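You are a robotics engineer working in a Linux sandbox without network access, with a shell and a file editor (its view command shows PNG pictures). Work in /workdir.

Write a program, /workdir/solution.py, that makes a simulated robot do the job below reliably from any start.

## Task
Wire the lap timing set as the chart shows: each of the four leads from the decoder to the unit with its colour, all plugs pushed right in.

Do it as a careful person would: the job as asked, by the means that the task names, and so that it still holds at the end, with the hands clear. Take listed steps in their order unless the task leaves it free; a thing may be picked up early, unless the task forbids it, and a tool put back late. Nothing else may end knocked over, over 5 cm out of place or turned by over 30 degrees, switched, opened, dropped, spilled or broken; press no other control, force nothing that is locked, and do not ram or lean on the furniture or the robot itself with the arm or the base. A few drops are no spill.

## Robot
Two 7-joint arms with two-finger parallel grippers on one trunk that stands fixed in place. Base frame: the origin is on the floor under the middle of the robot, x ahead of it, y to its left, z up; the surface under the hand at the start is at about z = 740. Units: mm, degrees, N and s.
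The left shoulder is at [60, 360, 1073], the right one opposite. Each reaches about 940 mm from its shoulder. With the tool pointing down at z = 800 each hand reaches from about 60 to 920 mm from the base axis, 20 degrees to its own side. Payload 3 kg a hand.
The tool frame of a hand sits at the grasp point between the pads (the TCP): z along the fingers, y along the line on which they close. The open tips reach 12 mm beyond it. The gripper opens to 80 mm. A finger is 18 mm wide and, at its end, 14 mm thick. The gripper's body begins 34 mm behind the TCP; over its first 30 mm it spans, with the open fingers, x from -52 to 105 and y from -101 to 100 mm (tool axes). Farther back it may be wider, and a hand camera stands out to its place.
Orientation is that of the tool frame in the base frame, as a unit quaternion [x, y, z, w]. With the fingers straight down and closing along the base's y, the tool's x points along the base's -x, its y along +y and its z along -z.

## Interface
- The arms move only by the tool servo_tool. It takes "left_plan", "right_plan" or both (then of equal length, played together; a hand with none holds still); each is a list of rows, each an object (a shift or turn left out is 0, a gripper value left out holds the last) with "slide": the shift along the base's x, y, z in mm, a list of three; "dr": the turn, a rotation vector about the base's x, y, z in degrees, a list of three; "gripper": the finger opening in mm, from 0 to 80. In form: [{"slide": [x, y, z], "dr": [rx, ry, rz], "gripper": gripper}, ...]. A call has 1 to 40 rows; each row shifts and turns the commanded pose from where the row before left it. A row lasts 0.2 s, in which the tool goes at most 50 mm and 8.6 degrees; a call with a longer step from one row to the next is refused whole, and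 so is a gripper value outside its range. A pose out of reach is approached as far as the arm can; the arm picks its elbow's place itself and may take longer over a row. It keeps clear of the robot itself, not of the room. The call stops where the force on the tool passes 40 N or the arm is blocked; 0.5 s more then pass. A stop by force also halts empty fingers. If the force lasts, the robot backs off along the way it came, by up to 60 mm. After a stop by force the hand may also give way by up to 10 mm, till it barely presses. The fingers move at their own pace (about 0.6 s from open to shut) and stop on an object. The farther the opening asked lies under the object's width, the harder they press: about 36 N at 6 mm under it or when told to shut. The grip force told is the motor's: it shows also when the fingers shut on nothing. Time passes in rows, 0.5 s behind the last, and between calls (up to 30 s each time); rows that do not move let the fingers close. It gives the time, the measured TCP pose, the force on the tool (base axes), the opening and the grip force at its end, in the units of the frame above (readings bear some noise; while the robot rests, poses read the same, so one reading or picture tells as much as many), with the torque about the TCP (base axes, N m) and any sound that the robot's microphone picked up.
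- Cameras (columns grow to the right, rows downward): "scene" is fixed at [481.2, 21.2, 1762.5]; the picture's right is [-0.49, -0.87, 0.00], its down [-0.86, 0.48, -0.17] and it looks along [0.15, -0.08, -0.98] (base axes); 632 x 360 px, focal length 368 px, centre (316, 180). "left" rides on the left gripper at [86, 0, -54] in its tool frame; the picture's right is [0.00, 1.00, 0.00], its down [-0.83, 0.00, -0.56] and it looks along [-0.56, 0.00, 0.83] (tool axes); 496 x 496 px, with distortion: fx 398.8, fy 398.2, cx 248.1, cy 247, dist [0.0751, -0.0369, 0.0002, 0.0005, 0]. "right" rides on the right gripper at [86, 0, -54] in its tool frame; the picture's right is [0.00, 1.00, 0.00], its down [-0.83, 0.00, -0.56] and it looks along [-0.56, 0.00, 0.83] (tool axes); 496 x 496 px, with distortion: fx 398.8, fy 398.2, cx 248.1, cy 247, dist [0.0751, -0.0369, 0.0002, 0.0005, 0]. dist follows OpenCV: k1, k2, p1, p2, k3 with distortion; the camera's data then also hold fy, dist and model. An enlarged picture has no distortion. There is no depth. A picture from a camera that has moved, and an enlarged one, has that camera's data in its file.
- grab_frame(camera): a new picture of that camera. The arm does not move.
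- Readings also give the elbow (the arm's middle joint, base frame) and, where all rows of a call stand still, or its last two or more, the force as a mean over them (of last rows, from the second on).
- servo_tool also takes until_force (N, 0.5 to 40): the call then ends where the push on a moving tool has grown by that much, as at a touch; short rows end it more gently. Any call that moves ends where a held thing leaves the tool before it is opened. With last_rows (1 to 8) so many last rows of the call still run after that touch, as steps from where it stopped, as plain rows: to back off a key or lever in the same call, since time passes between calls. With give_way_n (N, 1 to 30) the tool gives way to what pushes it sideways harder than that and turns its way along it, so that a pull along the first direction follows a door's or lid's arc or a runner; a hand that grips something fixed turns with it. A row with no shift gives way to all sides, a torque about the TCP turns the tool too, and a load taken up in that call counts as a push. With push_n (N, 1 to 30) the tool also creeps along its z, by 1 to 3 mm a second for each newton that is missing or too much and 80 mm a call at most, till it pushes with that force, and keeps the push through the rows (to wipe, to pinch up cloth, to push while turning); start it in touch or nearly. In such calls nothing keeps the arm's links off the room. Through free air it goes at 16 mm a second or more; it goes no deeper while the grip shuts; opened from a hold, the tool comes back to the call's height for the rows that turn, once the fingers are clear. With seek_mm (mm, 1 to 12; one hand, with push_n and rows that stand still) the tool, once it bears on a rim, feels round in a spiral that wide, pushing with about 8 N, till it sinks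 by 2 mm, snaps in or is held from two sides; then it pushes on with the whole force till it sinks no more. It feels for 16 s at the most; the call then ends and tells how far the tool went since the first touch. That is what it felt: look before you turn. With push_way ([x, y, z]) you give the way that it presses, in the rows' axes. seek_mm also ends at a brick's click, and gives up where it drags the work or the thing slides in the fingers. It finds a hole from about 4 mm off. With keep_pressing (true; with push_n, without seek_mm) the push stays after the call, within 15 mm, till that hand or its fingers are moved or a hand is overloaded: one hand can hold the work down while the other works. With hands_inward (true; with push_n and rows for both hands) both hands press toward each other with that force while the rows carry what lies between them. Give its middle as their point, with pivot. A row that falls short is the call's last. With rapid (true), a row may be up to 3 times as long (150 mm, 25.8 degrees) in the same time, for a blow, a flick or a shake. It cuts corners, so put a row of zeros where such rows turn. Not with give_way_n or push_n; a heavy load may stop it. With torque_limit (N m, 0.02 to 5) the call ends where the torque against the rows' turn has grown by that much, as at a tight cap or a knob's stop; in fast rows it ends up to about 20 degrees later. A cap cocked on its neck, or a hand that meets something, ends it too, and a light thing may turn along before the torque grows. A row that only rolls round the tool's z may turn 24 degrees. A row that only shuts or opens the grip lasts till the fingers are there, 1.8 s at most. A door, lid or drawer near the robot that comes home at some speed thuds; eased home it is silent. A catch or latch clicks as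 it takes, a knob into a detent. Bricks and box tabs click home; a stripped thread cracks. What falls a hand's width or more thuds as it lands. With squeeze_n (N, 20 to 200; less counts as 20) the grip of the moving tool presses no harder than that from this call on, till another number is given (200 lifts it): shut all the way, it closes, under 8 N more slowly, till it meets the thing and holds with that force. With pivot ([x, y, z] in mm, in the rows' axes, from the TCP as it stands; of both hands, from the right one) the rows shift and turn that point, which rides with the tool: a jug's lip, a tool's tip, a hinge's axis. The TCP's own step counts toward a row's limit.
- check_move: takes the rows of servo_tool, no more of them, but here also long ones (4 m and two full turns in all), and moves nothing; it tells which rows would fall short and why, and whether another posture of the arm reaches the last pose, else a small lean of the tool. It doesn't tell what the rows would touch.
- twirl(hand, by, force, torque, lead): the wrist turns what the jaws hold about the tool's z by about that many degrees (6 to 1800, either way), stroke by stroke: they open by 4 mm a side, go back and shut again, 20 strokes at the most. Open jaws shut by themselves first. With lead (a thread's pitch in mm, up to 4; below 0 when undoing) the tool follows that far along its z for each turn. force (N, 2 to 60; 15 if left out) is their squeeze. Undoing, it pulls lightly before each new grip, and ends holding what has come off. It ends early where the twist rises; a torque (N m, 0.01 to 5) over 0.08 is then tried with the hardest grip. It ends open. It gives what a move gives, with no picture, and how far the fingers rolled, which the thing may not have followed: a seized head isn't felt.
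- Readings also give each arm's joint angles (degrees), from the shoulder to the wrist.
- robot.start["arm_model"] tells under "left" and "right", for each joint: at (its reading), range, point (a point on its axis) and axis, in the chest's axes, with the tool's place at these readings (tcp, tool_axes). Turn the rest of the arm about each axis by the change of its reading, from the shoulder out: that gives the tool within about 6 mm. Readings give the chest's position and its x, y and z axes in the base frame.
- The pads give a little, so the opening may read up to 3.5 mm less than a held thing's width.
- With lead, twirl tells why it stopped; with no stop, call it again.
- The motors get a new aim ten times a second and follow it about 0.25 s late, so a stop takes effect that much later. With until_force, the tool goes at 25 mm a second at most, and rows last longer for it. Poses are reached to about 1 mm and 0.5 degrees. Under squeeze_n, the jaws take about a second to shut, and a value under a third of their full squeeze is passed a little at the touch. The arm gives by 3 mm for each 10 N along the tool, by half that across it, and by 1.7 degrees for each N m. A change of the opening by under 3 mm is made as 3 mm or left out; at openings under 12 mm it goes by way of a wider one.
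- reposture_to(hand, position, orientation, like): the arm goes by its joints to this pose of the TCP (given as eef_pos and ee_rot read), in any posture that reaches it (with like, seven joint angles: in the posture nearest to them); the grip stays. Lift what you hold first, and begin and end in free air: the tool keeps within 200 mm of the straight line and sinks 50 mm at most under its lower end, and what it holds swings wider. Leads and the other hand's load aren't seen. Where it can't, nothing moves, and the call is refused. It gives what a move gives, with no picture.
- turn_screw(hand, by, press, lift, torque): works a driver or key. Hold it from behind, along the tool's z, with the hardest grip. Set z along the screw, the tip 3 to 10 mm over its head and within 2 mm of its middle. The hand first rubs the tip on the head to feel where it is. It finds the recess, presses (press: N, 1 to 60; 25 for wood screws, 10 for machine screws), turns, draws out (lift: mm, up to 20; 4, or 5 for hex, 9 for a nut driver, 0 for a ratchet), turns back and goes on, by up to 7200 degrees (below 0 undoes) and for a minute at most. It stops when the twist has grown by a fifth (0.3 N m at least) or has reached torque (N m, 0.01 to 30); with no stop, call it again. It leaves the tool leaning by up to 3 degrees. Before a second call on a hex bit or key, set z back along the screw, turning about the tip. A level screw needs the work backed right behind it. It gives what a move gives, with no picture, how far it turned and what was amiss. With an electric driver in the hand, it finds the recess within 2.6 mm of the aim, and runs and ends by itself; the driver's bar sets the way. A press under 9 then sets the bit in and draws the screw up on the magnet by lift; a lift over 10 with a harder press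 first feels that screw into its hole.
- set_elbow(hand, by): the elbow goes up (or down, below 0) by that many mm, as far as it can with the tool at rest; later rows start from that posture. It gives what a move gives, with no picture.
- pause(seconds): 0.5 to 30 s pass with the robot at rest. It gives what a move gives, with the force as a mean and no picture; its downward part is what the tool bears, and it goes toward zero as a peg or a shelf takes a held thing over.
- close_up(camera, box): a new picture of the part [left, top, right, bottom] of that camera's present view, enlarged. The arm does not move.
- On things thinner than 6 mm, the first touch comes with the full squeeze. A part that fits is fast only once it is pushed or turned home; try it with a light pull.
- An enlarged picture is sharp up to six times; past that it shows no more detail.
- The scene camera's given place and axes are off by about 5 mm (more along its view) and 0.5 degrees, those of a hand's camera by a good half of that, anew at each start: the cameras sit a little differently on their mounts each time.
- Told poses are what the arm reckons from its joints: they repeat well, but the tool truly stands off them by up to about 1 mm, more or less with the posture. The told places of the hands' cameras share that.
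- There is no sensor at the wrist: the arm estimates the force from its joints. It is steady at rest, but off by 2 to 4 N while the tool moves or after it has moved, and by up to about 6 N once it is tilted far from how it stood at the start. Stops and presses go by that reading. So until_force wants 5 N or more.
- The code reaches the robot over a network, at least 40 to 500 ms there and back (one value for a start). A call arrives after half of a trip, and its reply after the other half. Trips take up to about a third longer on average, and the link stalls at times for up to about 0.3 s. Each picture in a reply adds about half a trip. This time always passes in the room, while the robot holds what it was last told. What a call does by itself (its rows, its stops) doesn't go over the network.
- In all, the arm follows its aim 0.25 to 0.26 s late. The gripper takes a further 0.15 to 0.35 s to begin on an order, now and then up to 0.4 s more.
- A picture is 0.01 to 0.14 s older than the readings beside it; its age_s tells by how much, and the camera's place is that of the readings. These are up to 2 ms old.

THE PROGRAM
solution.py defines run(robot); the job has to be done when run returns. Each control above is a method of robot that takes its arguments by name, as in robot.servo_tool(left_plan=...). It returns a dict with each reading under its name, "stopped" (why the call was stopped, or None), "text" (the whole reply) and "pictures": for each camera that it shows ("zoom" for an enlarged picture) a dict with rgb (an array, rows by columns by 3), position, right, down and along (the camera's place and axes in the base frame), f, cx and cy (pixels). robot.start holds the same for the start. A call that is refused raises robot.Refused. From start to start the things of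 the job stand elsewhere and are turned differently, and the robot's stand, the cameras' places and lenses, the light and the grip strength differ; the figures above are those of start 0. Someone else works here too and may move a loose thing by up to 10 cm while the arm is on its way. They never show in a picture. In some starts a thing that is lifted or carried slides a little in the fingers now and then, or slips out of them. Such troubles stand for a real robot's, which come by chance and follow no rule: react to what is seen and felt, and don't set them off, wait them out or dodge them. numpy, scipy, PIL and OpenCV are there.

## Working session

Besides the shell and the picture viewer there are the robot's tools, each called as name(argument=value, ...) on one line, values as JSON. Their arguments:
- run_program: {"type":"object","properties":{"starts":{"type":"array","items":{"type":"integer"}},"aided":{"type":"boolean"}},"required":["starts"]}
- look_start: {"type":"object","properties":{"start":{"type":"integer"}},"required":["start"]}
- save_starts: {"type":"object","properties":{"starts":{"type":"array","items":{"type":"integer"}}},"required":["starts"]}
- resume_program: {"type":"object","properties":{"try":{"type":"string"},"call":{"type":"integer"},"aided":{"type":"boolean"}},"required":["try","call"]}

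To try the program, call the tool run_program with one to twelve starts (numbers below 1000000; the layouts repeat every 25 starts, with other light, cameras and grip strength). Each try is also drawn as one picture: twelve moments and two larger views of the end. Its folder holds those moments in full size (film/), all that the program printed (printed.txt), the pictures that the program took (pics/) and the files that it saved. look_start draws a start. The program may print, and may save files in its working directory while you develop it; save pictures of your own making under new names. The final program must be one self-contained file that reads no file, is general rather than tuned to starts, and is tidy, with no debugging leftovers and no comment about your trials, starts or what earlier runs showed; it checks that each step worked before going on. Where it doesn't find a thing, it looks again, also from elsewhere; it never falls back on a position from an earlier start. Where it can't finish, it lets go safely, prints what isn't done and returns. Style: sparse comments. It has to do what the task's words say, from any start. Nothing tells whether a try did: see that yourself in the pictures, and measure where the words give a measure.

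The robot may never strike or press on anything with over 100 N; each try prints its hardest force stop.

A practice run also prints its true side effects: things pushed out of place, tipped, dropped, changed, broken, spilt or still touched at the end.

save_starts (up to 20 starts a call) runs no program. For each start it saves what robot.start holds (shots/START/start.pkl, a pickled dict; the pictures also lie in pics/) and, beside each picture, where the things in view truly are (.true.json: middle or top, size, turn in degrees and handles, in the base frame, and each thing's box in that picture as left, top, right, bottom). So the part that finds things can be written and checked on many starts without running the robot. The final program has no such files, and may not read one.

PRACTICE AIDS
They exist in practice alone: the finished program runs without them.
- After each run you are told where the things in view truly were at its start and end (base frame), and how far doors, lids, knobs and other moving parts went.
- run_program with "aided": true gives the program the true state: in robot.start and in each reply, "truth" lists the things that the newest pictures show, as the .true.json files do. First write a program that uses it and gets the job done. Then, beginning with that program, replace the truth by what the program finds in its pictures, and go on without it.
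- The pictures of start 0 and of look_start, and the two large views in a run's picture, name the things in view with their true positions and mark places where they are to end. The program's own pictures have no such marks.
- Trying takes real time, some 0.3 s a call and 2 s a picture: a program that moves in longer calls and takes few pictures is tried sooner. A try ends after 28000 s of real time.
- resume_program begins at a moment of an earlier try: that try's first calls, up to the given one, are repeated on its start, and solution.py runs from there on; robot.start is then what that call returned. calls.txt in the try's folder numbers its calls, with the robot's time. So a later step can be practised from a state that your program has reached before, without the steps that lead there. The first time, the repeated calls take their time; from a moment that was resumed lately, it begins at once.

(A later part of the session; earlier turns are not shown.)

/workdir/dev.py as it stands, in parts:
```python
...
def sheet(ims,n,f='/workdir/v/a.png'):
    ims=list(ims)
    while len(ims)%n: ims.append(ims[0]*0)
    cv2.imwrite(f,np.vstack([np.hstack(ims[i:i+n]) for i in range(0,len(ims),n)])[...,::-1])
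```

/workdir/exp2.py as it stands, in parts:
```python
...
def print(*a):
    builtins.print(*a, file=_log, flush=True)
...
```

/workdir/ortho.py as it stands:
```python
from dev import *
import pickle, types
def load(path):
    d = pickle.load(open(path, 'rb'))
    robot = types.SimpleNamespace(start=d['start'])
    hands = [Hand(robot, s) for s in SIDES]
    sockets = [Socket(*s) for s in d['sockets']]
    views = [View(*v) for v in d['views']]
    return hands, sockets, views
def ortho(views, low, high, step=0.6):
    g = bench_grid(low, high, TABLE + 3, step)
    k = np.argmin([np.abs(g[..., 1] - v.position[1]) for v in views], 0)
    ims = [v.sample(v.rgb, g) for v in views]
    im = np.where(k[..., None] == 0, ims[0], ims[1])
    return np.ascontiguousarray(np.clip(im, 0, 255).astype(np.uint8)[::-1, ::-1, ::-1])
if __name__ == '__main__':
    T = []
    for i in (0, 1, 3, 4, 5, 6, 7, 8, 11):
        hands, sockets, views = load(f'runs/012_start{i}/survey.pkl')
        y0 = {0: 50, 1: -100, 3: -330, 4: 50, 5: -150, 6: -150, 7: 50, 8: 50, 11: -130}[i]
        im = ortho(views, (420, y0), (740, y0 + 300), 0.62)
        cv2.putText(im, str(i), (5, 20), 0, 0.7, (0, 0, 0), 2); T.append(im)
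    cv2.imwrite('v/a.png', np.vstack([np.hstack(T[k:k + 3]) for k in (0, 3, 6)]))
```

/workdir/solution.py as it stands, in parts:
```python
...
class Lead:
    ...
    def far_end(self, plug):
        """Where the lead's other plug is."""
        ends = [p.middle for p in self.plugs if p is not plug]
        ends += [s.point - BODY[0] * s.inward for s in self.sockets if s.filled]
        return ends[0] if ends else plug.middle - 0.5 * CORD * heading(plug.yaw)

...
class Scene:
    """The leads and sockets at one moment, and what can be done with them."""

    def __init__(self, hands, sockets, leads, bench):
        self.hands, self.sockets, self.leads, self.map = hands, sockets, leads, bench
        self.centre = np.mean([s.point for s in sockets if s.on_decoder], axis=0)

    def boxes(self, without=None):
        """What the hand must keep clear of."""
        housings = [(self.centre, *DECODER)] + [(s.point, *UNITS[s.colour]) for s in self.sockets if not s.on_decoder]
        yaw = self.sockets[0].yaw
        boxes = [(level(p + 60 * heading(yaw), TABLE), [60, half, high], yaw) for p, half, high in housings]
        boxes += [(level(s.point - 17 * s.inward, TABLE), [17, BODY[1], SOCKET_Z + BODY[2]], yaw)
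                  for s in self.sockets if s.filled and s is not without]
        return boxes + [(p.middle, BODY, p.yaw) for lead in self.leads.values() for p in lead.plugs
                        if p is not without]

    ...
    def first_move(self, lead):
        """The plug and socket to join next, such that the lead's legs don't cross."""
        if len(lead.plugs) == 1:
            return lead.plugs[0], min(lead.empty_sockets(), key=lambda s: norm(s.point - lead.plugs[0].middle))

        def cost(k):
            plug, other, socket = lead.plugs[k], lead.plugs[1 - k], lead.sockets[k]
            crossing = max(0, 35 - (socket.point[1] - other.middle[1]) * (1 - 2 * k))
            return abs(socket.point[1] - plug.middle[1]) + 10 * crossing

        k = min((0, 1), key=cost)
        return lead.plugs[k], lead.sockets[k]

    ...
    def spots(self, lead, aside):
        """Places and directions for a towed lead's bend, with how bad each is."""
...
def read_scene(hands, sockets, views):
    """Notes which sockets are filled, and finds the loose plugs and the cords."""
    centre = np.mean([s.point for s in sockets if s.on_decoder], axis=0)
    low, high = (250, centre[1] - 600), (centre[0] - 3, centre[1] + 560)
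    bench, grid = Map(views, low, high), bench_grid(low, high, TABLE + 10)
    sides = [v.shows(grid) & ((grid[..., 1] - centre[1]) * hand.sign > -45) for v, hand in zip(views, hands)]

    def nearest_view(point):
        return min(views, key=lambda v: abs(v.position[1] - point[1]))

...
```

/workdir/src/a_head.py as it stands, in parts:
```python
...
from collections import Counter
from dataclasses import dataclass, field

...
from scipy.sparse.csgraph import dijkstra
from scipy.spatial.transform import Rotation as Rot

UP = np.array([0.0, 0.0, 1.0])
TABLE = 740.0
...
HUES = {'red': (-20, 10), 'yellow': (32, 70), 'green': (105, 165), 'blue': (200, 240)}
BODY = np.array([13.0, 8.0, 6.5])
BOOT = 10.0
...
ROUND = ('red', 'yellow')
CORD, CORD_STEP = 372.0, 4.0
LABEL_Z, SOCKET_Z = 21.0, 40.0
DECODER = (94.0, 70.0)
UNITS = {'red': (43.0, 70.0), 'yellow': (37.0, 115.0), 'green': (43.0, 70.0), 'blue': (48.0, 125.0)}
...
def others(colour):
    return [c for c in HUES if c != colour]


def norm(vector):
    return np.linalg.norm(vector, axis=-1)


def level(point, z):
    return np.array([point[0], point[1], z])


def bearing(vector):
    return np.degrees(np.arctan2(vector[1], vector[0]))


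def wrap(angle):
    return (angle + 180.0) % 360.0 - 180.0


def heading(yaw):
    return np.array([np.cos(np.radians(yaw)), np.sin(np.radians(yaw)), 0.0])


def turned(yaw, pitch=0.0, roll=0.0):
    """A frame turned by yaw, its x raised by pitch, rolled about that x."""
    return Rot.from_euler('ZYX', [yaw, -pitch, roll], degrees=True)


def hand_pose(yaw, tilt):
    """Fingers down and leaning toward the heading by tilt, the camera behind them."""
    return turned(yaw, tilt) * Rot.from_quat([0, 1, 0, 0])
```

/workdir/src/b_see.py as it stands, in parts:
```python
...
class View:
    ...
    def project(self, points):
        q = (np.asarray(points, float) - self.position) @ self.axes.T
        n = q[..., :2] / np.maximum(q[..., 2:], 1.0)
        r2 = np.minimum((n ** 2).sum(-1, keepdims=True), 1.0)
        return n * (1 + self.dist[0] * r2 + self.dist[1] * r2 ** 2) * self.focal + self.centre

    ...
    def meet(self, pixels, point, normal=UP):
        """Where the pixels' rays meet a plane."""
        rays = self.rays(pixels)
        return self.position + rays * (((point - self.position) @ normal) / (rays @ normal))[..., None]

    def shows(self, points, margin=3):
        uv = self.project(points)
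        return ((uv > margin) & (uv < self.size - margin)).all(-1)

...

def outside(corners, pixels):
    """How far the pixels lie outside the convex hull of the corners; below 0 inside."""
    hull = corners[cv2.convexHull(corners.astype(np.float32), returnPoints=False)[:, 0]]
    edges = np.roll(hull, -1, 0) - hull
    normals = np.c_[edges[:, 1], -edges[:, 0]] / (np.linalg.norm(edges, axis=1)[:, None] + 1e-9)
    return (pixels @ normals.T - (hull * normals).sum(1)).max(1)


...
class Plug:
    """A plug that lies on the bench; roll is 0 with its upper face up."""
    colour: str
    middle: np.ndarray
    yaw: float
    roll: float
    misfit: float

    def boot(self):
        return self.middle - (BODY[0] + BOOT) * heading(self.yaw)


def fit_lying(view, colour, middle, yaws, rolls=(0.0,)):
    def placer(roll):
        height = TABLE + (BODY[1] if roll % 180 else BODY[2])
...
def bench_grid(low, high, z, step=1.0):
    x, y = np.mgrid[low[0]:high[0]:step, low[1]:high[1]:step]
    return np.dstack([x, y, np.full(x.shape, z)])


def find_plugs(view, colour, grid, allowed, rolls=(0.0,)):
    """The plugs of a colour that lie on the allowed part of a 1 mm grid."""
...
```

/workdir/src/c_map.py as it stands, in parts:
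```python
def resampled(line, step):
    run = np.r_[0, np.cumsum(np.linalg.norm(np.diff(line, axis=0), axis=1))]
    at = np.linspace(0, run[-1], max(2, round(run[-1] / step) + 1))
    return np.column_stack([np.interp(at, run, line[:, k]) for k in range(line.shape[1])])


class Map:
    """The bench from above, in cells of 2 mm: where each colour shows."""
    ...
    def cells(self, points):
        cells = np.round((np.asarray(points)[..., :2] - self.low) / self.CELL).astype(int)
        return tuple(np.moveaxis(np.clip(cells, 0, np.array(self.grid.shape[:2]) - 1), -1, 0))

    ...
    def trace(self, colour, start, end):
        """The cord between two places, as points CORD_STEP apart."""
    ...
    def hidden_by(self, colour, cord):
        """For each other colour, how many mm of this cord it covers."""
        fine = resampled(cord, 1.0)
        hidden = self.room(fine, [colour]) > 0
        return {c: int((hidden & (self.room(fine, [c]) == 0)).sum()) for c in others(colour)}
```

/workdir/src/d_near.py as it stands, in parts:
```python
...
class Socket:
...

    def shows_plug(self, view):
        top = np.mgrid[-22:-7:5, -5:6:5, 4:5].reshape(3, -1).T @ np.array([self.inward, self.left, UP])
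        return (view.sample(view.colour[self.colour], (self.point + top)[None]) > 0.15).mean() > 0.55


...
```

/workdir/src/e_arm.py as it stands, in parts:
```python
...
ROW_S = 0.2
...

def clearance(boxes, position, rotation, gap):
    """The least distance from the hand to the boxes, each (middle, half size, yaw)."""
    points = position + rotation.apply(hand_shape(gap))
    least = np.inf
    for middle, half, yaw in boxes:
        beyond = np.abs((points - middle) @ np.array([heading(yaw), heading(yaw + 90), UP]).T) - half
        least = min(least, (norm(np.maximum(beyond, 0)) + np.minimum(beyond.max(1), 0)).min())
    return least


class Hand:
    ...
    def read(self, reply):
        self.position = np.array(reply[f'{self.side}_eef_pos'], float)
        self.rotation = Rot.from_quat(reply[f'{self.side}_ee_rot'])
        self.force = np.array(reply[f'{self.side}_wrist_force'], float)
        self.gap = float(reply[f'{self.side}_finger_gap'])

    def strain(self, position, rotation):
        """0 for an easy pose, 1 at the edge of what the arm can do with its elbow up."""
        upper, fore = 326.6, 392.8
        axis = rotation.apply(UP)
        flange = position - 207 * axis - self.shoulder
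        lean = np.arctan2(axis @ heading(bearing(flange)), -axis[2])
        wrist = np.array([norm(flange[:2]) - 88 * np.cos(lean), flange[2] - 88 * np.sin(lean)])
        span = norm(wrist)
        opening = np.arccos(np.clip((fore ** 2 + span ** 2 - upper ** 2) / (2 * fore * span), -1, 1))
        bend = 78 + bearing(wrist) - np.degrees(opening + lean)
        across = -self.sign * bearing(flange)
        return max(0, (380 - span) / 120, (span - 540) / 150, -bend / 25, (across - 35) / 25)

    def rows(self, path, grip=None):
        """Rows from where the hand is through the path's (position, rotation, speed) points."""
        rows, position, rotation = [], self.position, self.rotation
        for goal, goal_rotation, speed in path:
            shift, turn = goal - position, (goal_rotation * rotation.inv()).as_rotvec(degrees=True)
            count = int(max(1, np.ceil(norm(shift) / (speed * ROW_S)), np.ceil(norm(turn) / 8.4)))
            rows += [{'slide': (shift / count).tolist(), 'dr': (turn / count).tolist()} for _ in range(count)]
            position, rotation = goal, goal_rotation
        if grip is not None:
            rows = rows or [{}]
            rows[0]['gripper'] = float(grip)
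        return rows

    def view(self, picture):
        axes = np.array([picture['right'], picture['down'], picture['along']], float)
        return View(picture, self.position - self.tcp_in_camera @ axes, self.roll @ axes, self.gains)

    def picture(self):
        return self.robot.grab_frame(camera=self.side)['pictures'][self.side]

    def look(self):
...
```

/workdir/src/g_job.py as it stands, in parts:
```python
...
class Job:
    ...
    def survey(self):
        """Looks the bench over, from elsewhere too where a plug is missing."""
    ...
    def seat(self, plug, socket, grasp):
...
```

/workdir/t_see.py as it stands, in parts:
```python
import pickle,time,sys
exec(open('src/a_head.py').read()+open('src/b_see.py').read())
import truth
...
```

```bash
cd /workdir && df -h . | tail -1; nproc; cp -r src src_v1 && python - <<'EOF'
import re
def sub(f, a, b):
    s = open(f).read(); assert a in s, (f, a); open(f, 'w').write(s.replace(a, b))
sub('src/a_head.py', '''def level(point, z):
    return np.array([point[0], point[1], z])


def bearing(vector):
    return np.degrees(np.arctan2(vector[1], vector[0]))
''', '''def level(point, z):
    return np.asarray(point) * [1, 1, 0] + z * UP


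def bearing(vector):
    return np.degrees(np.arctan2(vector[..., 1], vector[..., 0]))
''')
sub('src/a_head.py', '''    return np.array([np.cos(np.radians(yaw)), np.sin(np.radians(yaw)), 0.0])
''', '''    angle = np.radians(yaw)
    return np.stack([np.cos(angle), np.sin(angle), 0 * angle], axis=-1)
''')
sub('src/a_head.py', '''    return Rot.from_euler('ZYX', [yaw, -pitch, roll], degrees=True)
''', '''    return Rot.from_euler('ZYX', np.stack(np.broadcast_arrays(yaw, -pitch, roll), axis=-1), degrees=True)
''')
sub('src/a_head.py', '''Rot.from_quat([0, 1, 0, 0])
''', '''Rot.from_quat([0, 1, 0, 0])


def hand_yaw(rotation):
    return wrap(bearing(rotation.apply([0, 1, 0])) - 90)
''')
sub('src/a_head.py', 'from scipy.spatial.transform', 'from scipy.spatial import cKDTree\nfrom scipy.spatial.transform')
sub('src/a_head.py', 'import dataclass, field', 'import dataclass, field, replace')
sub('src/b_see.py', '''def outside(corners, pixels):
    """How far the pixels lie outside the convex hull of the corners; below 0 inside."""
    hull = corners[cv2.convexHull(corners.astype(np.float32), returnPoints=False)[:, 0]]
    edges = np.roll(hull, -1, 0) - hull
    normals = np.c_[edges[:, 1], -edges[:, 0]] / (np.linalg.norm(edges, axis=1)[:, None] + 1e-9)
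    return (pixels @ normals.T - (hull * normals).sum(1)).max(1)
''', '''def outside(corners, points):
    """How far the points lie outside the flat convex hull of the corners; below 0 inside."""
    hull = corners[cv2.convexHull(np.float32(corners[:, :2]), returnPoints=False)[:, 0], :2]
    edges = np.roll(hull, -1, 0) - hull
    normals = np.c_[edges[:, 1], -edges[:, 0]] / (norm(edges)[:, None] + 1e-9)
    return (points[..., :2] @ normals.T - (hull * normals).sum(1)).max(-1)
''')
sub('src/b_see.py', '''        return self.middle - (BODY[0] + BOOT) * heading(self.yaw)
''', '''        return self.middle - (BODY[0] + BOOT) * heading(self.yaw)

    def right_way_up(self):
        return self.colour in ROUND or self.roll == 0
''')
s = open('src/e_arm.py').read()
a, b = s.index('    def strain('), s.index('    def view(')
s = s[:a] + '''    def strain(self, position, rotation):
        """0 for an easy pose, 1 at the edge of what the arm can do with its elbow up."""
        upper, fore = 326.6, 392.8
        axis, yaw = rotation.apply(UP), hand_yaw(rotation)
        flange = position - 207 * axis - self.shoulder
        azimuth = bearing(flange)
        lean = np.arctan2((axis * heading(azimuth)).sum(-1), -axis[..., 2])
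        wrist = np.stack([norm(flange[..., :2]) - 88 * np.cos(lean), flange[..., 2] - 88 * np.sin(lean)], axis=-1)
        span = norm(wrist)
        opening = np.arccos(np.clip((fore ** 2 + span ** 2 - upper ** 2) / (2 * fore * span), -1, 1))
        bend = 78 + bearing(wrist) - np.degrees(opening + lean)
        twist = self.sign * (yaw - azimuth)
        return np.max([0 * span, (380 - span) / 120, (span - 540) / 150, -bend / 25, (-self.sign * azimuth - 35) / 25,
                       (twist - 75) / 40, (-twist - 145) / 40, (np.abs(yaw) - 140) / 30], axis=0)

    def rows(self, path, grip=None):
        """Rows from where the hand is through the path's (position, rotation, speed) points."""
        rows, position, rotation = [], self.position, self.rotation
        for goal, goal_rotation, speed in path:
            shift, swing = goal - position, hand_yaw(goal_rotation) - hand_yaw(rotation)
            lean = (turned(-swing) * goal_rotation * rotation.inv()).as_rotvec(degrees=True)
            count = int(np.ceil(max(1, norm(shift) / (speed * ROW_S), (abs(swing) + norm(lean)) / 8.5)))
            shares = np.linspace(0, 1, count + 1)
            steps = turned(shares * swing) * Rot.from_rotvec(shares[:, None] * lean, degrees=True)
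            rows += [{'slide': (shift / count).tolist(), 'dr': turn.tolist()}
                     for turn in (steps[1:] * steps[:-1].inv()).as_rotvec(degrees=True)]
            position, rotation = goal, goal_rotation
        if grip is not None:
            rows = rows or [{}]
            rows[0]['gripper'] = float(grip)
        return rows

''' + s[b:]
open('src/e_arm.py', 'w').write(s)
EOF
cat > src/f_plan.py <<'EOF'
# ---------------------------------------------------------------- planning

PLUG_GAP, CORD_GAP = 27.0, 16.0
DRAGGED, LIFTED = 45.0, 85.0

# A lead laid down by its bend: (ahead, left, room wanted) of points on it, the plugs last.
LAID = np.array([(0, 0, 18)] + [(ahead, side * 36, 18 if ahead < 160 else 36)
                                for ahead in (25, 50, 75, 100, 125, 150, 175, 220, 197) for side in (1, -1)])


def natural_yaw(point, far_end):
    """The yaw that the stiff cord gives a plug at this point, with the other plug facing the units."""
    off = point - far_end
    return np.sign(off[..., 1]) * np.maximum(0.19 * np.abs(off[..., 1]) - 0.27 * off[..., 0] - 15, 0)


@dataclass(eq=False)
class Lead:
    """Its sockets and its loose plugs, each from left to right; under holds the colours that lie on it."""
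    colour: str
    sockets: list
    plugs: list
    cord: np.ndarray
    under: set = field(default_factory=set)

    def empty_sockets(self):
        return [s for s in self.sockets if not s.filled]

    def middles(self):
        return np.array([plug.middle for plug in self.plugs]).reshape(-1, 3)

    def outline(self):
        return np.vstack([self.cord] + [p.middle + s * heading(p.yaw) for p in self.plugs for s in (-10, 5, 20)])

    def far_end(self, plug):
        """Where the lead's other plug is."""
        ends = [p.middle for p in self.plugs if p is not plug] + [s.seat() for s in self.sockets if s.filled]
        return ends[0] if ends else plug.middle - 0.5 * CORD * heading(plug.yaw)

    def cord_behind(self, plug, distance):
        """The point that far behind a plug's boot, and the cord's direction there."""
        cord = self.cord[::1 if plug is self.plugs[0] else -1]
        k = min(round(distance / CORD_STEP), len(cord) - 3)
        return cord[k], bearing(cord[k - 2] - cord[k + 2])

    def loop(self):
        """Where the cord lies once it is wired."""
        left, right = (s.point for s in self.sockets)
        angle = np.linspace(0.01, 3.13, 40)[:, None]
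        depth = (225 - 0.28 * norm(left - right)) * np.sin(angle) ** 0.8
        return (left + right) / 2 + np.cos(angle) * (left - right) / 2 - depth * self.sockets[0].inward

    def threat(self, plugs):
        """How much wiring this lead would cover or sweep loose plugs at these places."""
        loop = self.loop()
        covered = outside(loop, plugs).min(-1) < 30
        return 4 * covered + 1.5 * (outside(np.vstack([loop, self.cord]), plugs).min(-1) < 15)


@dataclass
class Grasp:
    """A pose of a hand round a plug or cord."""
    hand: Hand
    position: np.ndarray
    yaw: float
    tilt: float
    gap: float
    cost: float = 0.0

    def rotation(self):
        return hand_pose(self.yaw, self.tilt)


@dataclass
class Tow:
    """Moves a lead by its bend to end; axis and end_axis run from the bend to the plugs."""
    colour: str
    grasp: Grasp
    leg: float
    axis: float
    end: np.ndarray = None
    end_axis: float = None
    slope: float = None

    def pose(self, foot, axis, slope, advance=1.0):
        """The hand's pose with the bend raised from foot by slope, about the plugs if advance is 1."""
        angle = np.radians(slope)[..., None]
        lift = np.sin(angle) + 0.25 * np.maximum(angle - 1, 0)
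        place = foot + (self.leg + 30) * (advance * (1 - np.cos(angle)) * heading(axis) + lift * UP)
        return place, turned(axis, -np.minimum(slope, 45) / 2) * hand_pose(self.grasp.yaw - self.axis, 0)


class Scene:
    """The leads and sockets at one moment, and what can be done with them."""

    def __init__(self, hands, sockets, leads, bench):
        self.hands, self.sockets, self.leads, self.map = hands, sockets, leads, bench
        self.centre = np.mean([s.point for s in sockets if s.on_decoder], axis=0)
        self.housings = [(self.centre, *DECODER)] + [(s.point, *UNITS[s.colour]) for s in sockets if not s.on_decoder]
        self.doubt = 0.0
        self.random = np.random.default_rng()
        depth, side, self.axes = np.mgrid[-454:-320:22, -500:441:20, -30:31:15].reshape(3, -1)
        self.bends = level(self.centre, TABLE + 13) + np.c_[depth, side, 0 * depth]
        self.spots = (self.bends[:, None] + LAID[:, :1] * heading(self.axes)[:, None]
                      + LAID[:, 1:2] * heading(self.axes + 90)[:, None])

    # Grasps

    def boxes(self, without=None):
        """What the hand must keep clear of."""
        yaw = self.sockets[0].yaw
        boxes = [(level(p + 60 * heading(yaw), TABLE), [60, half, high], yaw) for p, half, high in self.housings]
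        boxes += [(level(s.point - 17 * s.inward, TABLE), [17, BODY[1], SOCKET_Z + BODY[2]], yaw)
                  for s in self.sockets if s.filled]
        return boxes + [(p.middle, BODY, p.yaw) for lead in self.leads.values() for p in lead.plugs
                        if p is not without]

    def rate(self, grasp, colour, boxes, least_room=2.5):
        """Notes and gives how awkward a grasp is; inf if it can't be made."""
        strain, grasp.cost = grasp.hand.strain(grasp.position, grasp.rotation()), np.inf
        room = clearance(boxes, grasp.position, grasp.rotation(), grasp.gap) if strain <= 1 else 0
        if room >= least_room:
            pads = footprint(grasp.position, grasp.yaw, grasp.tilt, grasp.gap)
            cords = [self.map.room(pads, [c]).min() for c in others(colour)]
            raised = [any(s.filled for s in self.leads[c].sockets) for c in others(colour)]
            grasp.cost = (strain + max(0, 9 - room) / 6 + self.doubt * self.random.random()
                          + sum((3 if up else 1) * (mm < 4) for mm, up in zip(cords, raised)))
        return grasp.cost

    def grasp(self, plug, socket, hands=None, seen=None):
        """The best grasp that can also put the plug home, or None. seen stands for the plug if given."""
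        boxes, seen = self.boxes(without=plug), seen or plug
        tall = not socket.on_decoder and UNITS[socket.colour][1] > DECODER[1]
        tilt, back = (30.0, 11.0) if tall else (24.0, 7.0)
        position = level(seen.middle - back * heading(seen.yaw), TABLE + 16)
        found = []
        for hand in hands or self.hands:
            strain = hand.strain(socket.seat() - back * socket.inward + 9 * UP, hand_pose(socket.yaw, tilt))
            for offset in (0, 10, -10, 20, -20) * (int(strain) < 1):
                grasp = Grasp(hand, position, wrap(seen.yaw + offset), tilt, PLUG_GAP + abs(offset) / 4)
                if self.rate(grasp, plug.colour, boxes, 1.0 if hands else 2.5) < 3 + self.doubt + 9 * bool(hands):
                    found.append(replace(grasp, cost=grasp.cost + strain / 2 + abs(offset) / 20))
        return min(found, key=lambda g: g.cost, default=None)

    # Moving one plug

    def first_move(self, lead):
        """The plug and socket to join next, such that the lead's legs don't cross."""
        if len(lead.plugs) == 1:
            return lead.plugs[0], min(lead.empty_sockets(), key=lambda s: norm(s.point - lead.plugs[0].middle))

        def cost(k):
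            plug, other, socket = lead.plugs[k], lead.plugs[1 - k], lead.sockets[k]
            crossing = max(0, 35 - (socket.point[1] - other.middle[1]) * (1 - 2 * k))
            return abs(socket.point[1] - plug.middle[1]) + 10 * crossing

        k = min((0, 1), key=cost)
        return lead.plugs[k], lead.sockets[k]

    def takes_later(self, plug, socket, place):
        """Whether a plug at this place could be taken once the lead's other plug is seated."""
        other = next(s for s in self.leads[plug.colour].sockets if s is not socket)
        yaw = natural_yaw(place, other.seat())
        seen = Plug(plug.colour, place + [abs(yaw) / 6, 0, 0], yaw)
        return self.grasp(plug, socket, seen=seen) is not None

    def resting_place(self, plug, socket, last, near=None):
        """A free place for a plug, from which it can be seated; last if its lead's other plug goes in before it."""
        lead = self.leads[plug.colour]
        shifts = np.mgrid[-180:181:12, -180:181:12, 0:1].reshape(3, -1).T
        shifts = shifts[norm(shifts) > (20 if near is None else -1)]
        goals = level(plug.middle if near is None else near, TABLE + BODY[2]) + shifts
        way = goals[:, None] - np.linspace(0, 1, 8)[:, None] * shifts[:, None]
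        rest, anchor = others(plug.colour), lead.far_end(plug)
        yaws, span = natural_yaw(goals, anchor), norm(goals - anchor)
        side = (goals - anchor)[:, 1] * (1 if socket is lead.sockets[0] else -1)
        cost = (norm(shifts) + 0.7 * np.abs(yaws) + 60 * self.doubt * self.random.random(len(goals))
                + 6 * np.maximum(34 - self.map.room(goals, rest), 0) + np.maximum(10 - self.map.room(way, rest), 0).sum(1)
                + 9 * np.maximum(span - CORD, 0) + 5 * np.maximum(55 - side, 0)
                + 20 * np.maximum(goals[:, 0] - self.centre[0] + 75, 0))
        for k in np.argsort(cost)[:150]:
            goal = Plug(plug.colour, goals[k], yaws[k])
            if self.grasp(plug, socket, seen=goal) and (not last or self.takes_later(plug, socket, goals[k] + [8, 0, 0])):
                return goal
        return Plug(plug.colour, goals[cost.argmin()], yaws[cost.argmin()])

    def relay(self, plug, goal):
        """How to carry a plug to the goal by its body or its cord: (grasp, release, on the body), or None."""
        lead, boxes = self.leads[plug.colour], self.boxes(without=plug)
        holds = [(plug.middle, plug.yaw, 0.0)]
        holds += [(*lead.cord_behind(plug, mm), BODY[0] + BOOT + mm) for mm in (16, 40, 64, 92) if len(lead.cord) > 30]
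        found = []
        for (point, along, behind), hand, tilt, flip, offset in itertools.product(
                holds, self.hands, (0, 25), (0, 180), (0, 22, -22, 45, -45)):
            height = TABLE + (13 if behind else 15) + tilt / 25
            gap = (CORD_GAP if behind else PLUG_GAP) + abs(offset) / 3.5
            yaw = wrap(along + flip + offset)
            grasp = Grasp(hand, level(point - tilt / 6 * heading(yaw), height), yaw, tilt, gap)
            if self.rate(grasp, plug.colour, boxes) == np.inf:
                continue
            turn = wrap(goal.yaw + flip - yaw)
            for share in (1, 0.6, 0.2):
                end = yaw + share * turn
                place = goal.middle - behind * heading(end + flip) - tilt / 6 * heading(end)
                release = Grasp(hand, level(place, height + 1), end, tilt, PLUG_GAP - 3)
                if abs(end) < 170 and self.rate(release, plug.colour, boxes) < np.inf:
                    cost = grasp.cost + release.cost / 3 + (abs(offset) + (1 - share) * abs(turn) + behind) / 45
                    found.append((cost, grasp, release, not behind))
                    break
        return min(found, key=lambda f: f[0])[1:] if found else None

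    # Moving a whole lead, and the order of work

    def tows(self, lead):
        """Each way to hold the lead near its bend, with what it costs to bring it to each spot that way."""
        cord, boxes = lead.cord, self.boxes()
        along = np.arange(len(cord)) * CORD_STEP
        legs = np.minimum(along, along[-1] - along)
        tangents = np.gradient(gaussian_filter1d(cord, 1.5, axis=0, mode='nearest'), axis=0)
        found = []
        for k, hand, flip in itertools.product(np.flatnonzero(legs > 125)[::2], self.hands, (0, 180)):
            grasp = Grasp(hand, level(cord[k], TABLE + 13), wrap(bearing(tangents[k]) + flip), 0, CORD_GAP)
            if self.rate(grasp, lead.colour, boxes) == np.inf:
                continue
            tow = Tow(lead.colour, grasp, legs[k], bearing((cord[0] + cord[-1]) / 2 - cord[k]))
            shifts = self.bends - grasp.position
            dragged = (shifts[:, 0] + np.abs(shifts[:, 1]) < 0) & (shifts @ heading(tow.axis) < -0.6 * norm(shifts))
            slopes = np.where(dragged, DRAGGED, LIFTED)
            poses = [tow.pose(self.bends, self.axes, 0 * slopes), tow.pose(self.bends, self.axes, slopes),
                     tow.pose(grasp.position, tow.axis + 0 * slopes, slopes, 0.5)]
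            strain = np.max([hand.strain(*pose) for pose in poses], axis=0)
            able = (strain <= 1) & (np.abs(grasp.yaw + wrap(self.axes - tow.axis)) < 170)
            cost = grasp.cost + (legs.max() - legs[k]) / 40 + strain / 3 + 0.6 * ~dragged + norm(shifts) / 1000
            found.append((tow, slopes, np.where(able, cost, np.inf)))
        return found

    def best_tow(self, lead, ways, state, before):
        """The price of the best tow and the lead after it; the leads in before are wired first."""
        around = cKDTree(np.vstack([o.outline()[:, :2] for c, o in state.items() if c != lead.colour] + [[0, 0]]))
        crowding = np.maximum(LAID[:, 2] - around.query(self.spots[..., :2], distance_upper_bound=40)[0], 0)
        plugs = self.spots[:, -2:]
        off = plugs.mean(1) - np.mean([s.point - 170 * s.inward for s in lead.sockets], axis=0)
        prices = (1.2 + 3 * sum(bool(state[c].plugs) for c in lead.under) + crowding.max(1) / 5 + crowding.sum(1) / 50
                  + norm(off[:, :2]) / 400 + np.abs(self.axes) / 100 + sum(o.threat(plugs) for o in before))
        prices = prices + np.array([costs for _, _, costs in ways])
        way, k = np.unravel_index(prices.argmin(), prices.shape)
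        tow = replace(ways[way][0], end=self.bends[k], end_axis=self.axes[k], slope=ways[way][1][k])
        laid = Lead(lead.colour, lead.sockets, [Plug(lead.colour, p, self.axes[k]) for p in plugs[k]], self.spots[k])
        return prices[way, k], tow, laid

    def rehearse(self, order, ways):
        """What wiring the leads in this order would cost, and the tow to begin with, if any."""
        state, ways, total, first = dict(self.leads), dict(ways), 0.0, None
        for k, colour in enumerate(order):
            for later in sorted(order[k + 1:], key=lambda c: len(state[c].under)):
                cost = state[colour].threat(state[later].middles()) + 3 * (later in state[colour].under)
                if cost > 1.5 and ways.get(later):
                    before = [state[c] for c in order[k:order.index(later)]]
                    price, tow, laid = self.best_tow(state[later], ways[later], state, before)
                    if price < cost:
                        cost, first = price, first or (tow if k == 0 else None)
                        state = {c: replace(lead, under=lead.under - {later}) for c, lead in state.items()}
                        state[later], ways[later] = laid, None
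                total += cost + 2 * (len(state[later].plugs) == 1)
            state[colour] = Lead(colour, state[colour].sockets, [], state[colour].loop())
        return total, first

    def plan(self, towable):
        """The lead to wire next, or None, and the tow to make before that, or None."""
        todo = [c for c, lead in self.leads.items() if lead.plugs]
        if not todo:
            return None, None
        ways = {c: self.tows(self.leads[c]) for c in todo if c in towable and len(self.leads[c].plugs) == 2}
        plans = {order: self.rehearse(order, ways) for order in itertools.permutations(todo)}
        order = min(plans, key=lambda o: plans[o][0])
        log('plan', [(''.join(c[0] for c in o), round(float(plans[o][0]), 1), plans[o][1] and plans[o][1].colour[0]) for o in sorted(plans, key=lambda o: plans[o][0])[:5]])  #dbg
        return self.leads[order[0]], plans[order][1]


def read_scene(hands, sockets, views):
    """Notes which sockets are filled, and finds the loose plugs and the cords."""
    centre = np.mean([s.point for s in sockets if s.on_decoder], axis=0)
    low, high = (250, centre[1] - 600), (centre[0] - 3, centre[1] + 560)
    bench, grid = Map(views, low, high), bench_grid(low, high, TABLE + 10)
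    sides = [v.shows(grid) & ((grid[..., 1] - centre[1]) * hand.sign > -45) for v, hand in zip(views, hands)]

    def nearest_view(point):
        return min(views, key=lambda v: abs(v.position[1] - point[1]))

    def on_map(point):
        view = nearest_view(point)
        return view.meet(view.project(point), UP * (TABLE + 3))

    leads = {}
    for colour in HUES:
        found = [(plug.misfit + 0.05 * (view is not nearest_view(plug.middle)), plug)
                 for view, side in zip(views, sides) for plug in find_plugs(view, colour, grid, side)]
        plugs = []
        for _, plug in sorted(found, key=lambda f: f[0]):
            if plug.middle[0] < centre[0] - 12 and all(norm(plug.middle - p.middle) > 13 for p in plugs):
                plugs.append(plug)
        pair = [s for s in sockets if s.colour == colour]
        for socket in pair:
            unexplained = len(plugs) < 2 and all(norm(p.middle - on_map(socket.seat())) > 25 for p in plugs)
            socket.filled = (socket.filled or unexplained) and socket.shows_plug(nearest_view(socket.point))
            socket.home &= socket.filled
        plugs = plugs[:sum(not s.filled for s in pair)]
        ends = [p.boot() for p in plugs] + [on_map(s.point - 45 * s.inward) for s in pair if s.filled]
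        cord = bench.trace(colour, *ends) if len(ends) == 2 else np.reshape(ends, (-1, 3))
        if len(plugs) == 2:
            bend = cord[len(cord) // 2]
            if np.cross(plugs[0].middle - bend, plugs[1].middle - bend)[2] > 0:
                plugs, cord = plugs[::-1], cord[::-1]
        leads[colour] = Lead(colour, pair, plugs, cord)
    hidden = {c: bench.hidden_by(c, lead.cord) for c, lead in leads.items() if len(lead.cord) > 1}
    for colour, covers in hidden.items():
        leads[colour].under = {c for c, mm in covers.items() if mm >= max(2, 0.4 * hidden.get(c, {}).get(colour, 0))}
    return Scene(hands, sockets, leads, bench)
EOF
python - <<'EOF'
def sub(f, a, b):
    s = open(f).read(); assert a in s, (f, a); open(f, 'w').write(s.replace(a, b))
sub('src/b_see.py', '''    roll: float
    misfit: float
''', '''    roll: float = 0.0
    misfit: float = 0.0
''')
sub('src/d_near.py', '''    def shows_plug(''', '''    def seat(self):
        """The middle of a plug that is home."""
        return self.point - BODY[0] * self.inward

    def shows_plug(''')
sub('src/e_arm.py', '''def clearance(''', '''def footprint(position, yaw, tilt, gap):
    """Points on the bench under and between the fingertips."""
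    ahead, left = np.mgrid[-9:9:5j, -1:1:13j].reshape(2, -1)
    return position + turned(yaw).apply(np.c_[ahead + tilt / 6, left * (gap / 2 + 9), 0 * left])


def clearance(''')
EOF
cat > t_plan.py <<'EOF'
from ortho import *
import dev
def log(*a): print(*a)
dev.log = log
BGR = {'red': (0, 0, 220), 'yellow': (0, 190, 230), 'green': (0, 170, 0), 'blue': (220, 80, 0)}
T = []
for i in map(int, sys.argv[1:]):
    hands, sockets, views = load(f'runs/012_start{i}/survey.pkl')
    t0 = time.time(); sc = read_scene(hands, sockets, views); t1 = time.time()
    print(i, {c[0]: ''.join(u[0] for u in l.under) for c, l in sc.leads.items()}, end=' ')
    lead, tow = sc.plan(set(HUES)); t2 = time.time()
    print('    %.1f %.1f' % (t1 - t0, t2 - t1), lead.colour, tow and (tow.grasp.hand.side, tow.grasp.position[:2], round(tow.grasp.yaw), tow.end[:2], int(tow.end_axis), float(tow.slope)))
    m = sc.map; im = np.full(m.grid.shape, 255, np.uint8)
    for c, l in sc.leads.items():
        im[m.cells(resampled(l.loop(), 5))] = BGR[c]; im[m.shown[c]] = BGR[c]
    if tow:
        P = tow.end + LAID[:, :1] * heading(tow.end_axis) + LAID[:, 1:2] * heading(tow.end_axis + 90)
        for p in P: cv2.circle(im, tuple(int(v) for v in m.cells(p))[::-1], 2, BGR[tow.colour], -1)
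        cv2.circle(im, tuple(int(v) for v in m.cells(tow.grasp.position))[::-1], 6, (0, 0, 0), 1)
    im = np.ascontiguousarray(im[::-1, ::-1]); im = cv2.resize(im, (464, 205), interpolation=cv2.INTER_AREA)
    cv2.putText(im, f'{i} {lead.colour}', (3, 14), 0, 0.5, (0, 0, 0), 1); cv2.rectangle(im, (0, 0), im.shape[1::-1], (0, 0, 0), 1); T.append(im[..., ::-1])
sheet(T, 3)
EOF
python t_plan.py 0 1 2 3 4 5 6 7 8 9 10 11
```

```text
/dev/vda        252G  1.8G   80G   3% /
2
0 {'r': '', 'y': '', 'g': '', 'b': 'y'} plan [('gbry', 5.2, 'r'), ('gbyr', 5.2, 'r'), ('bryg', 5.2, 'r'), ('brgy', 5.2, 'r'), ('byrg', 5.2, 'y')]
    1.5 2.7 green ('left', array([487.1,  15.9]), -126, array([312.5,  33.4]), 0, 45.0)
1 {'r': '', 'y': '', 'g': '', 'b': 'y'} plan [('gbyr', 4.4, 'r'), ('byrg', 4.4, 'y'), ('bygr', 4.4, 'y'), ('bgyr', 4.4, 'y'), ('gbry', 4.6, 'r')]
    1.3 2.6 green ('right', array([467.6,   9.6]), 66, array([309.9, -54.5]), 0, 45.0)
2 {'r': '', 'y': '', 'g': '', 'b': ''} plan [('yrgb', 2.2, 'b'), ('yrbg', 2.2, 'b'), ('gbyr', 2.7, 'r'), ('byrg', 2.7, 'r'), ('bygr', 2.7, 'r')]
    1.3 2.6 yellow ('right', array([491.9, -85.8]), 108, array([311.2, -24.3]), 0, 45.0)
3 {'r': 'g', 'y': '', 'g': '', 'b': ''} plan [('rygb', 3.9, 'g'), ('rybg', 3.9, 'b'), ('rgyb', 3.9, 'g'), ('rgby', 3.9, 'g'), ('rbyg', 3.9, 'b')]
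    1.5 2.7 red ('right', array([ 490.2, -231. ]), 82, array([ 440.9, -264.7]), 0, 45.0)
4 {'r': '', 'y': '', 'g': '', 'b': 'y'} plan [('gbry', 5.3, 'r'), ('gbyr', 5.3, 'r'), ('rgby', 5.3, 'y'), ('rygb', 5.9, 'y'), ('rgyb', 5.9, 'y')]
    1.4 2.6 green ('left', array([480.1, -10.4]), -97, array([332.7,  45.1]), 0, 45.0)
5 {'r': 'b', 'y': '', 'g': '', 'b': ''} plan [('yrbg', 1.8, None), ('yrgb', 1.9, None), ('gyrb', 3.9, 'b'), ('gybr', 3.9, 'b'), ('gbyr', 3.9, 'b')]
    1.4 2.3 yellow None
6 {'r': 'b', 'y': '', 'g': '', 'b': 'r'} plan [('yrbg', 5.1, 'b'), ('gbyr', 5.2, 'r'), ('byrg', 5.2, 'r'), ('bygr', 5.2, 'r'), ('bgyr', 5.2, 'r')]
    1.4 2.6 yellow ('right', array([542.6, -84.3]), -29, array([ 399.1, -195.1]), 0, 45.0)
7 {'r': '', 'y': '', 'g': '', 'b': ''} plan [('yrgb', 2.5, 'b'), ('gbyr', 3.8, 'r'), ('gyrb', 4.2, 'r'), ('yrbg', 4.4, 'b'), ('ygbr', 4.8, 'b')]
    1.4 2.9 yellow ('left', array([491.4, 192.5]), -109, array([309. ,  25.6]), 30, 45.0)
8 {'r': '', 'y': '', 'g': '', 'b': 'y'} plan [('gbry', 4.4, 'r'), ('gbyr', 4.4, 'r'), ('bryg', 4.4, 'r'), ('brgy', 4.4, 'r'), ('byrg', 4.4, 'y')]
    1.5 2.7 green ('right', array([456.1, -92.2]), 87, array([334.6,  -4.1]), 0, 45.0)
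9 {'r': '', 'y': '', 'g': '', 'b': ''} plan [('gbyr', 2.1, 'r'), ('byrg', 2.1, 'r'), ('bygr', 2.1, 'r'), ('bgyr', 2.1, 'r'), ('yrgb', 2.2, 'b')]
    1.4 2.5 green ('right', array([520.3, -86.6]), 89, array([333.9, -24.5]), 0, 45.0)
10 {'r': '', 'y': '', 'g': '', 'b': ''} plan [('yrgb', 2.2, 'b'), ('yrbg', 2.2, 'b'), ('gbyr', 2.7, 'r'), ('byrg', 2.7, 'r'), ('bygr', 2.7, 'r')]
    1.5 2.7 yellow ('left', array([456.1, -11.7]), -73, array([332.2,  63.6]), 0, 45.0)
11 {'r': 'g', 'y': '', 'g': 'b', 'b': 'g'} plan [('yrgb', 8.0, 'b'), ('rybg', 8.1, 'b'), ('rbyg', 8.1, 'b'), ('rbgy', 8.1, 'b'), ('yrbg', 8.1, 'b')]
    1.3 2.6 yellow ('left', array([465.3,  59.2]), -122, array([313.9, 104.9]), 0, 45.0)
```

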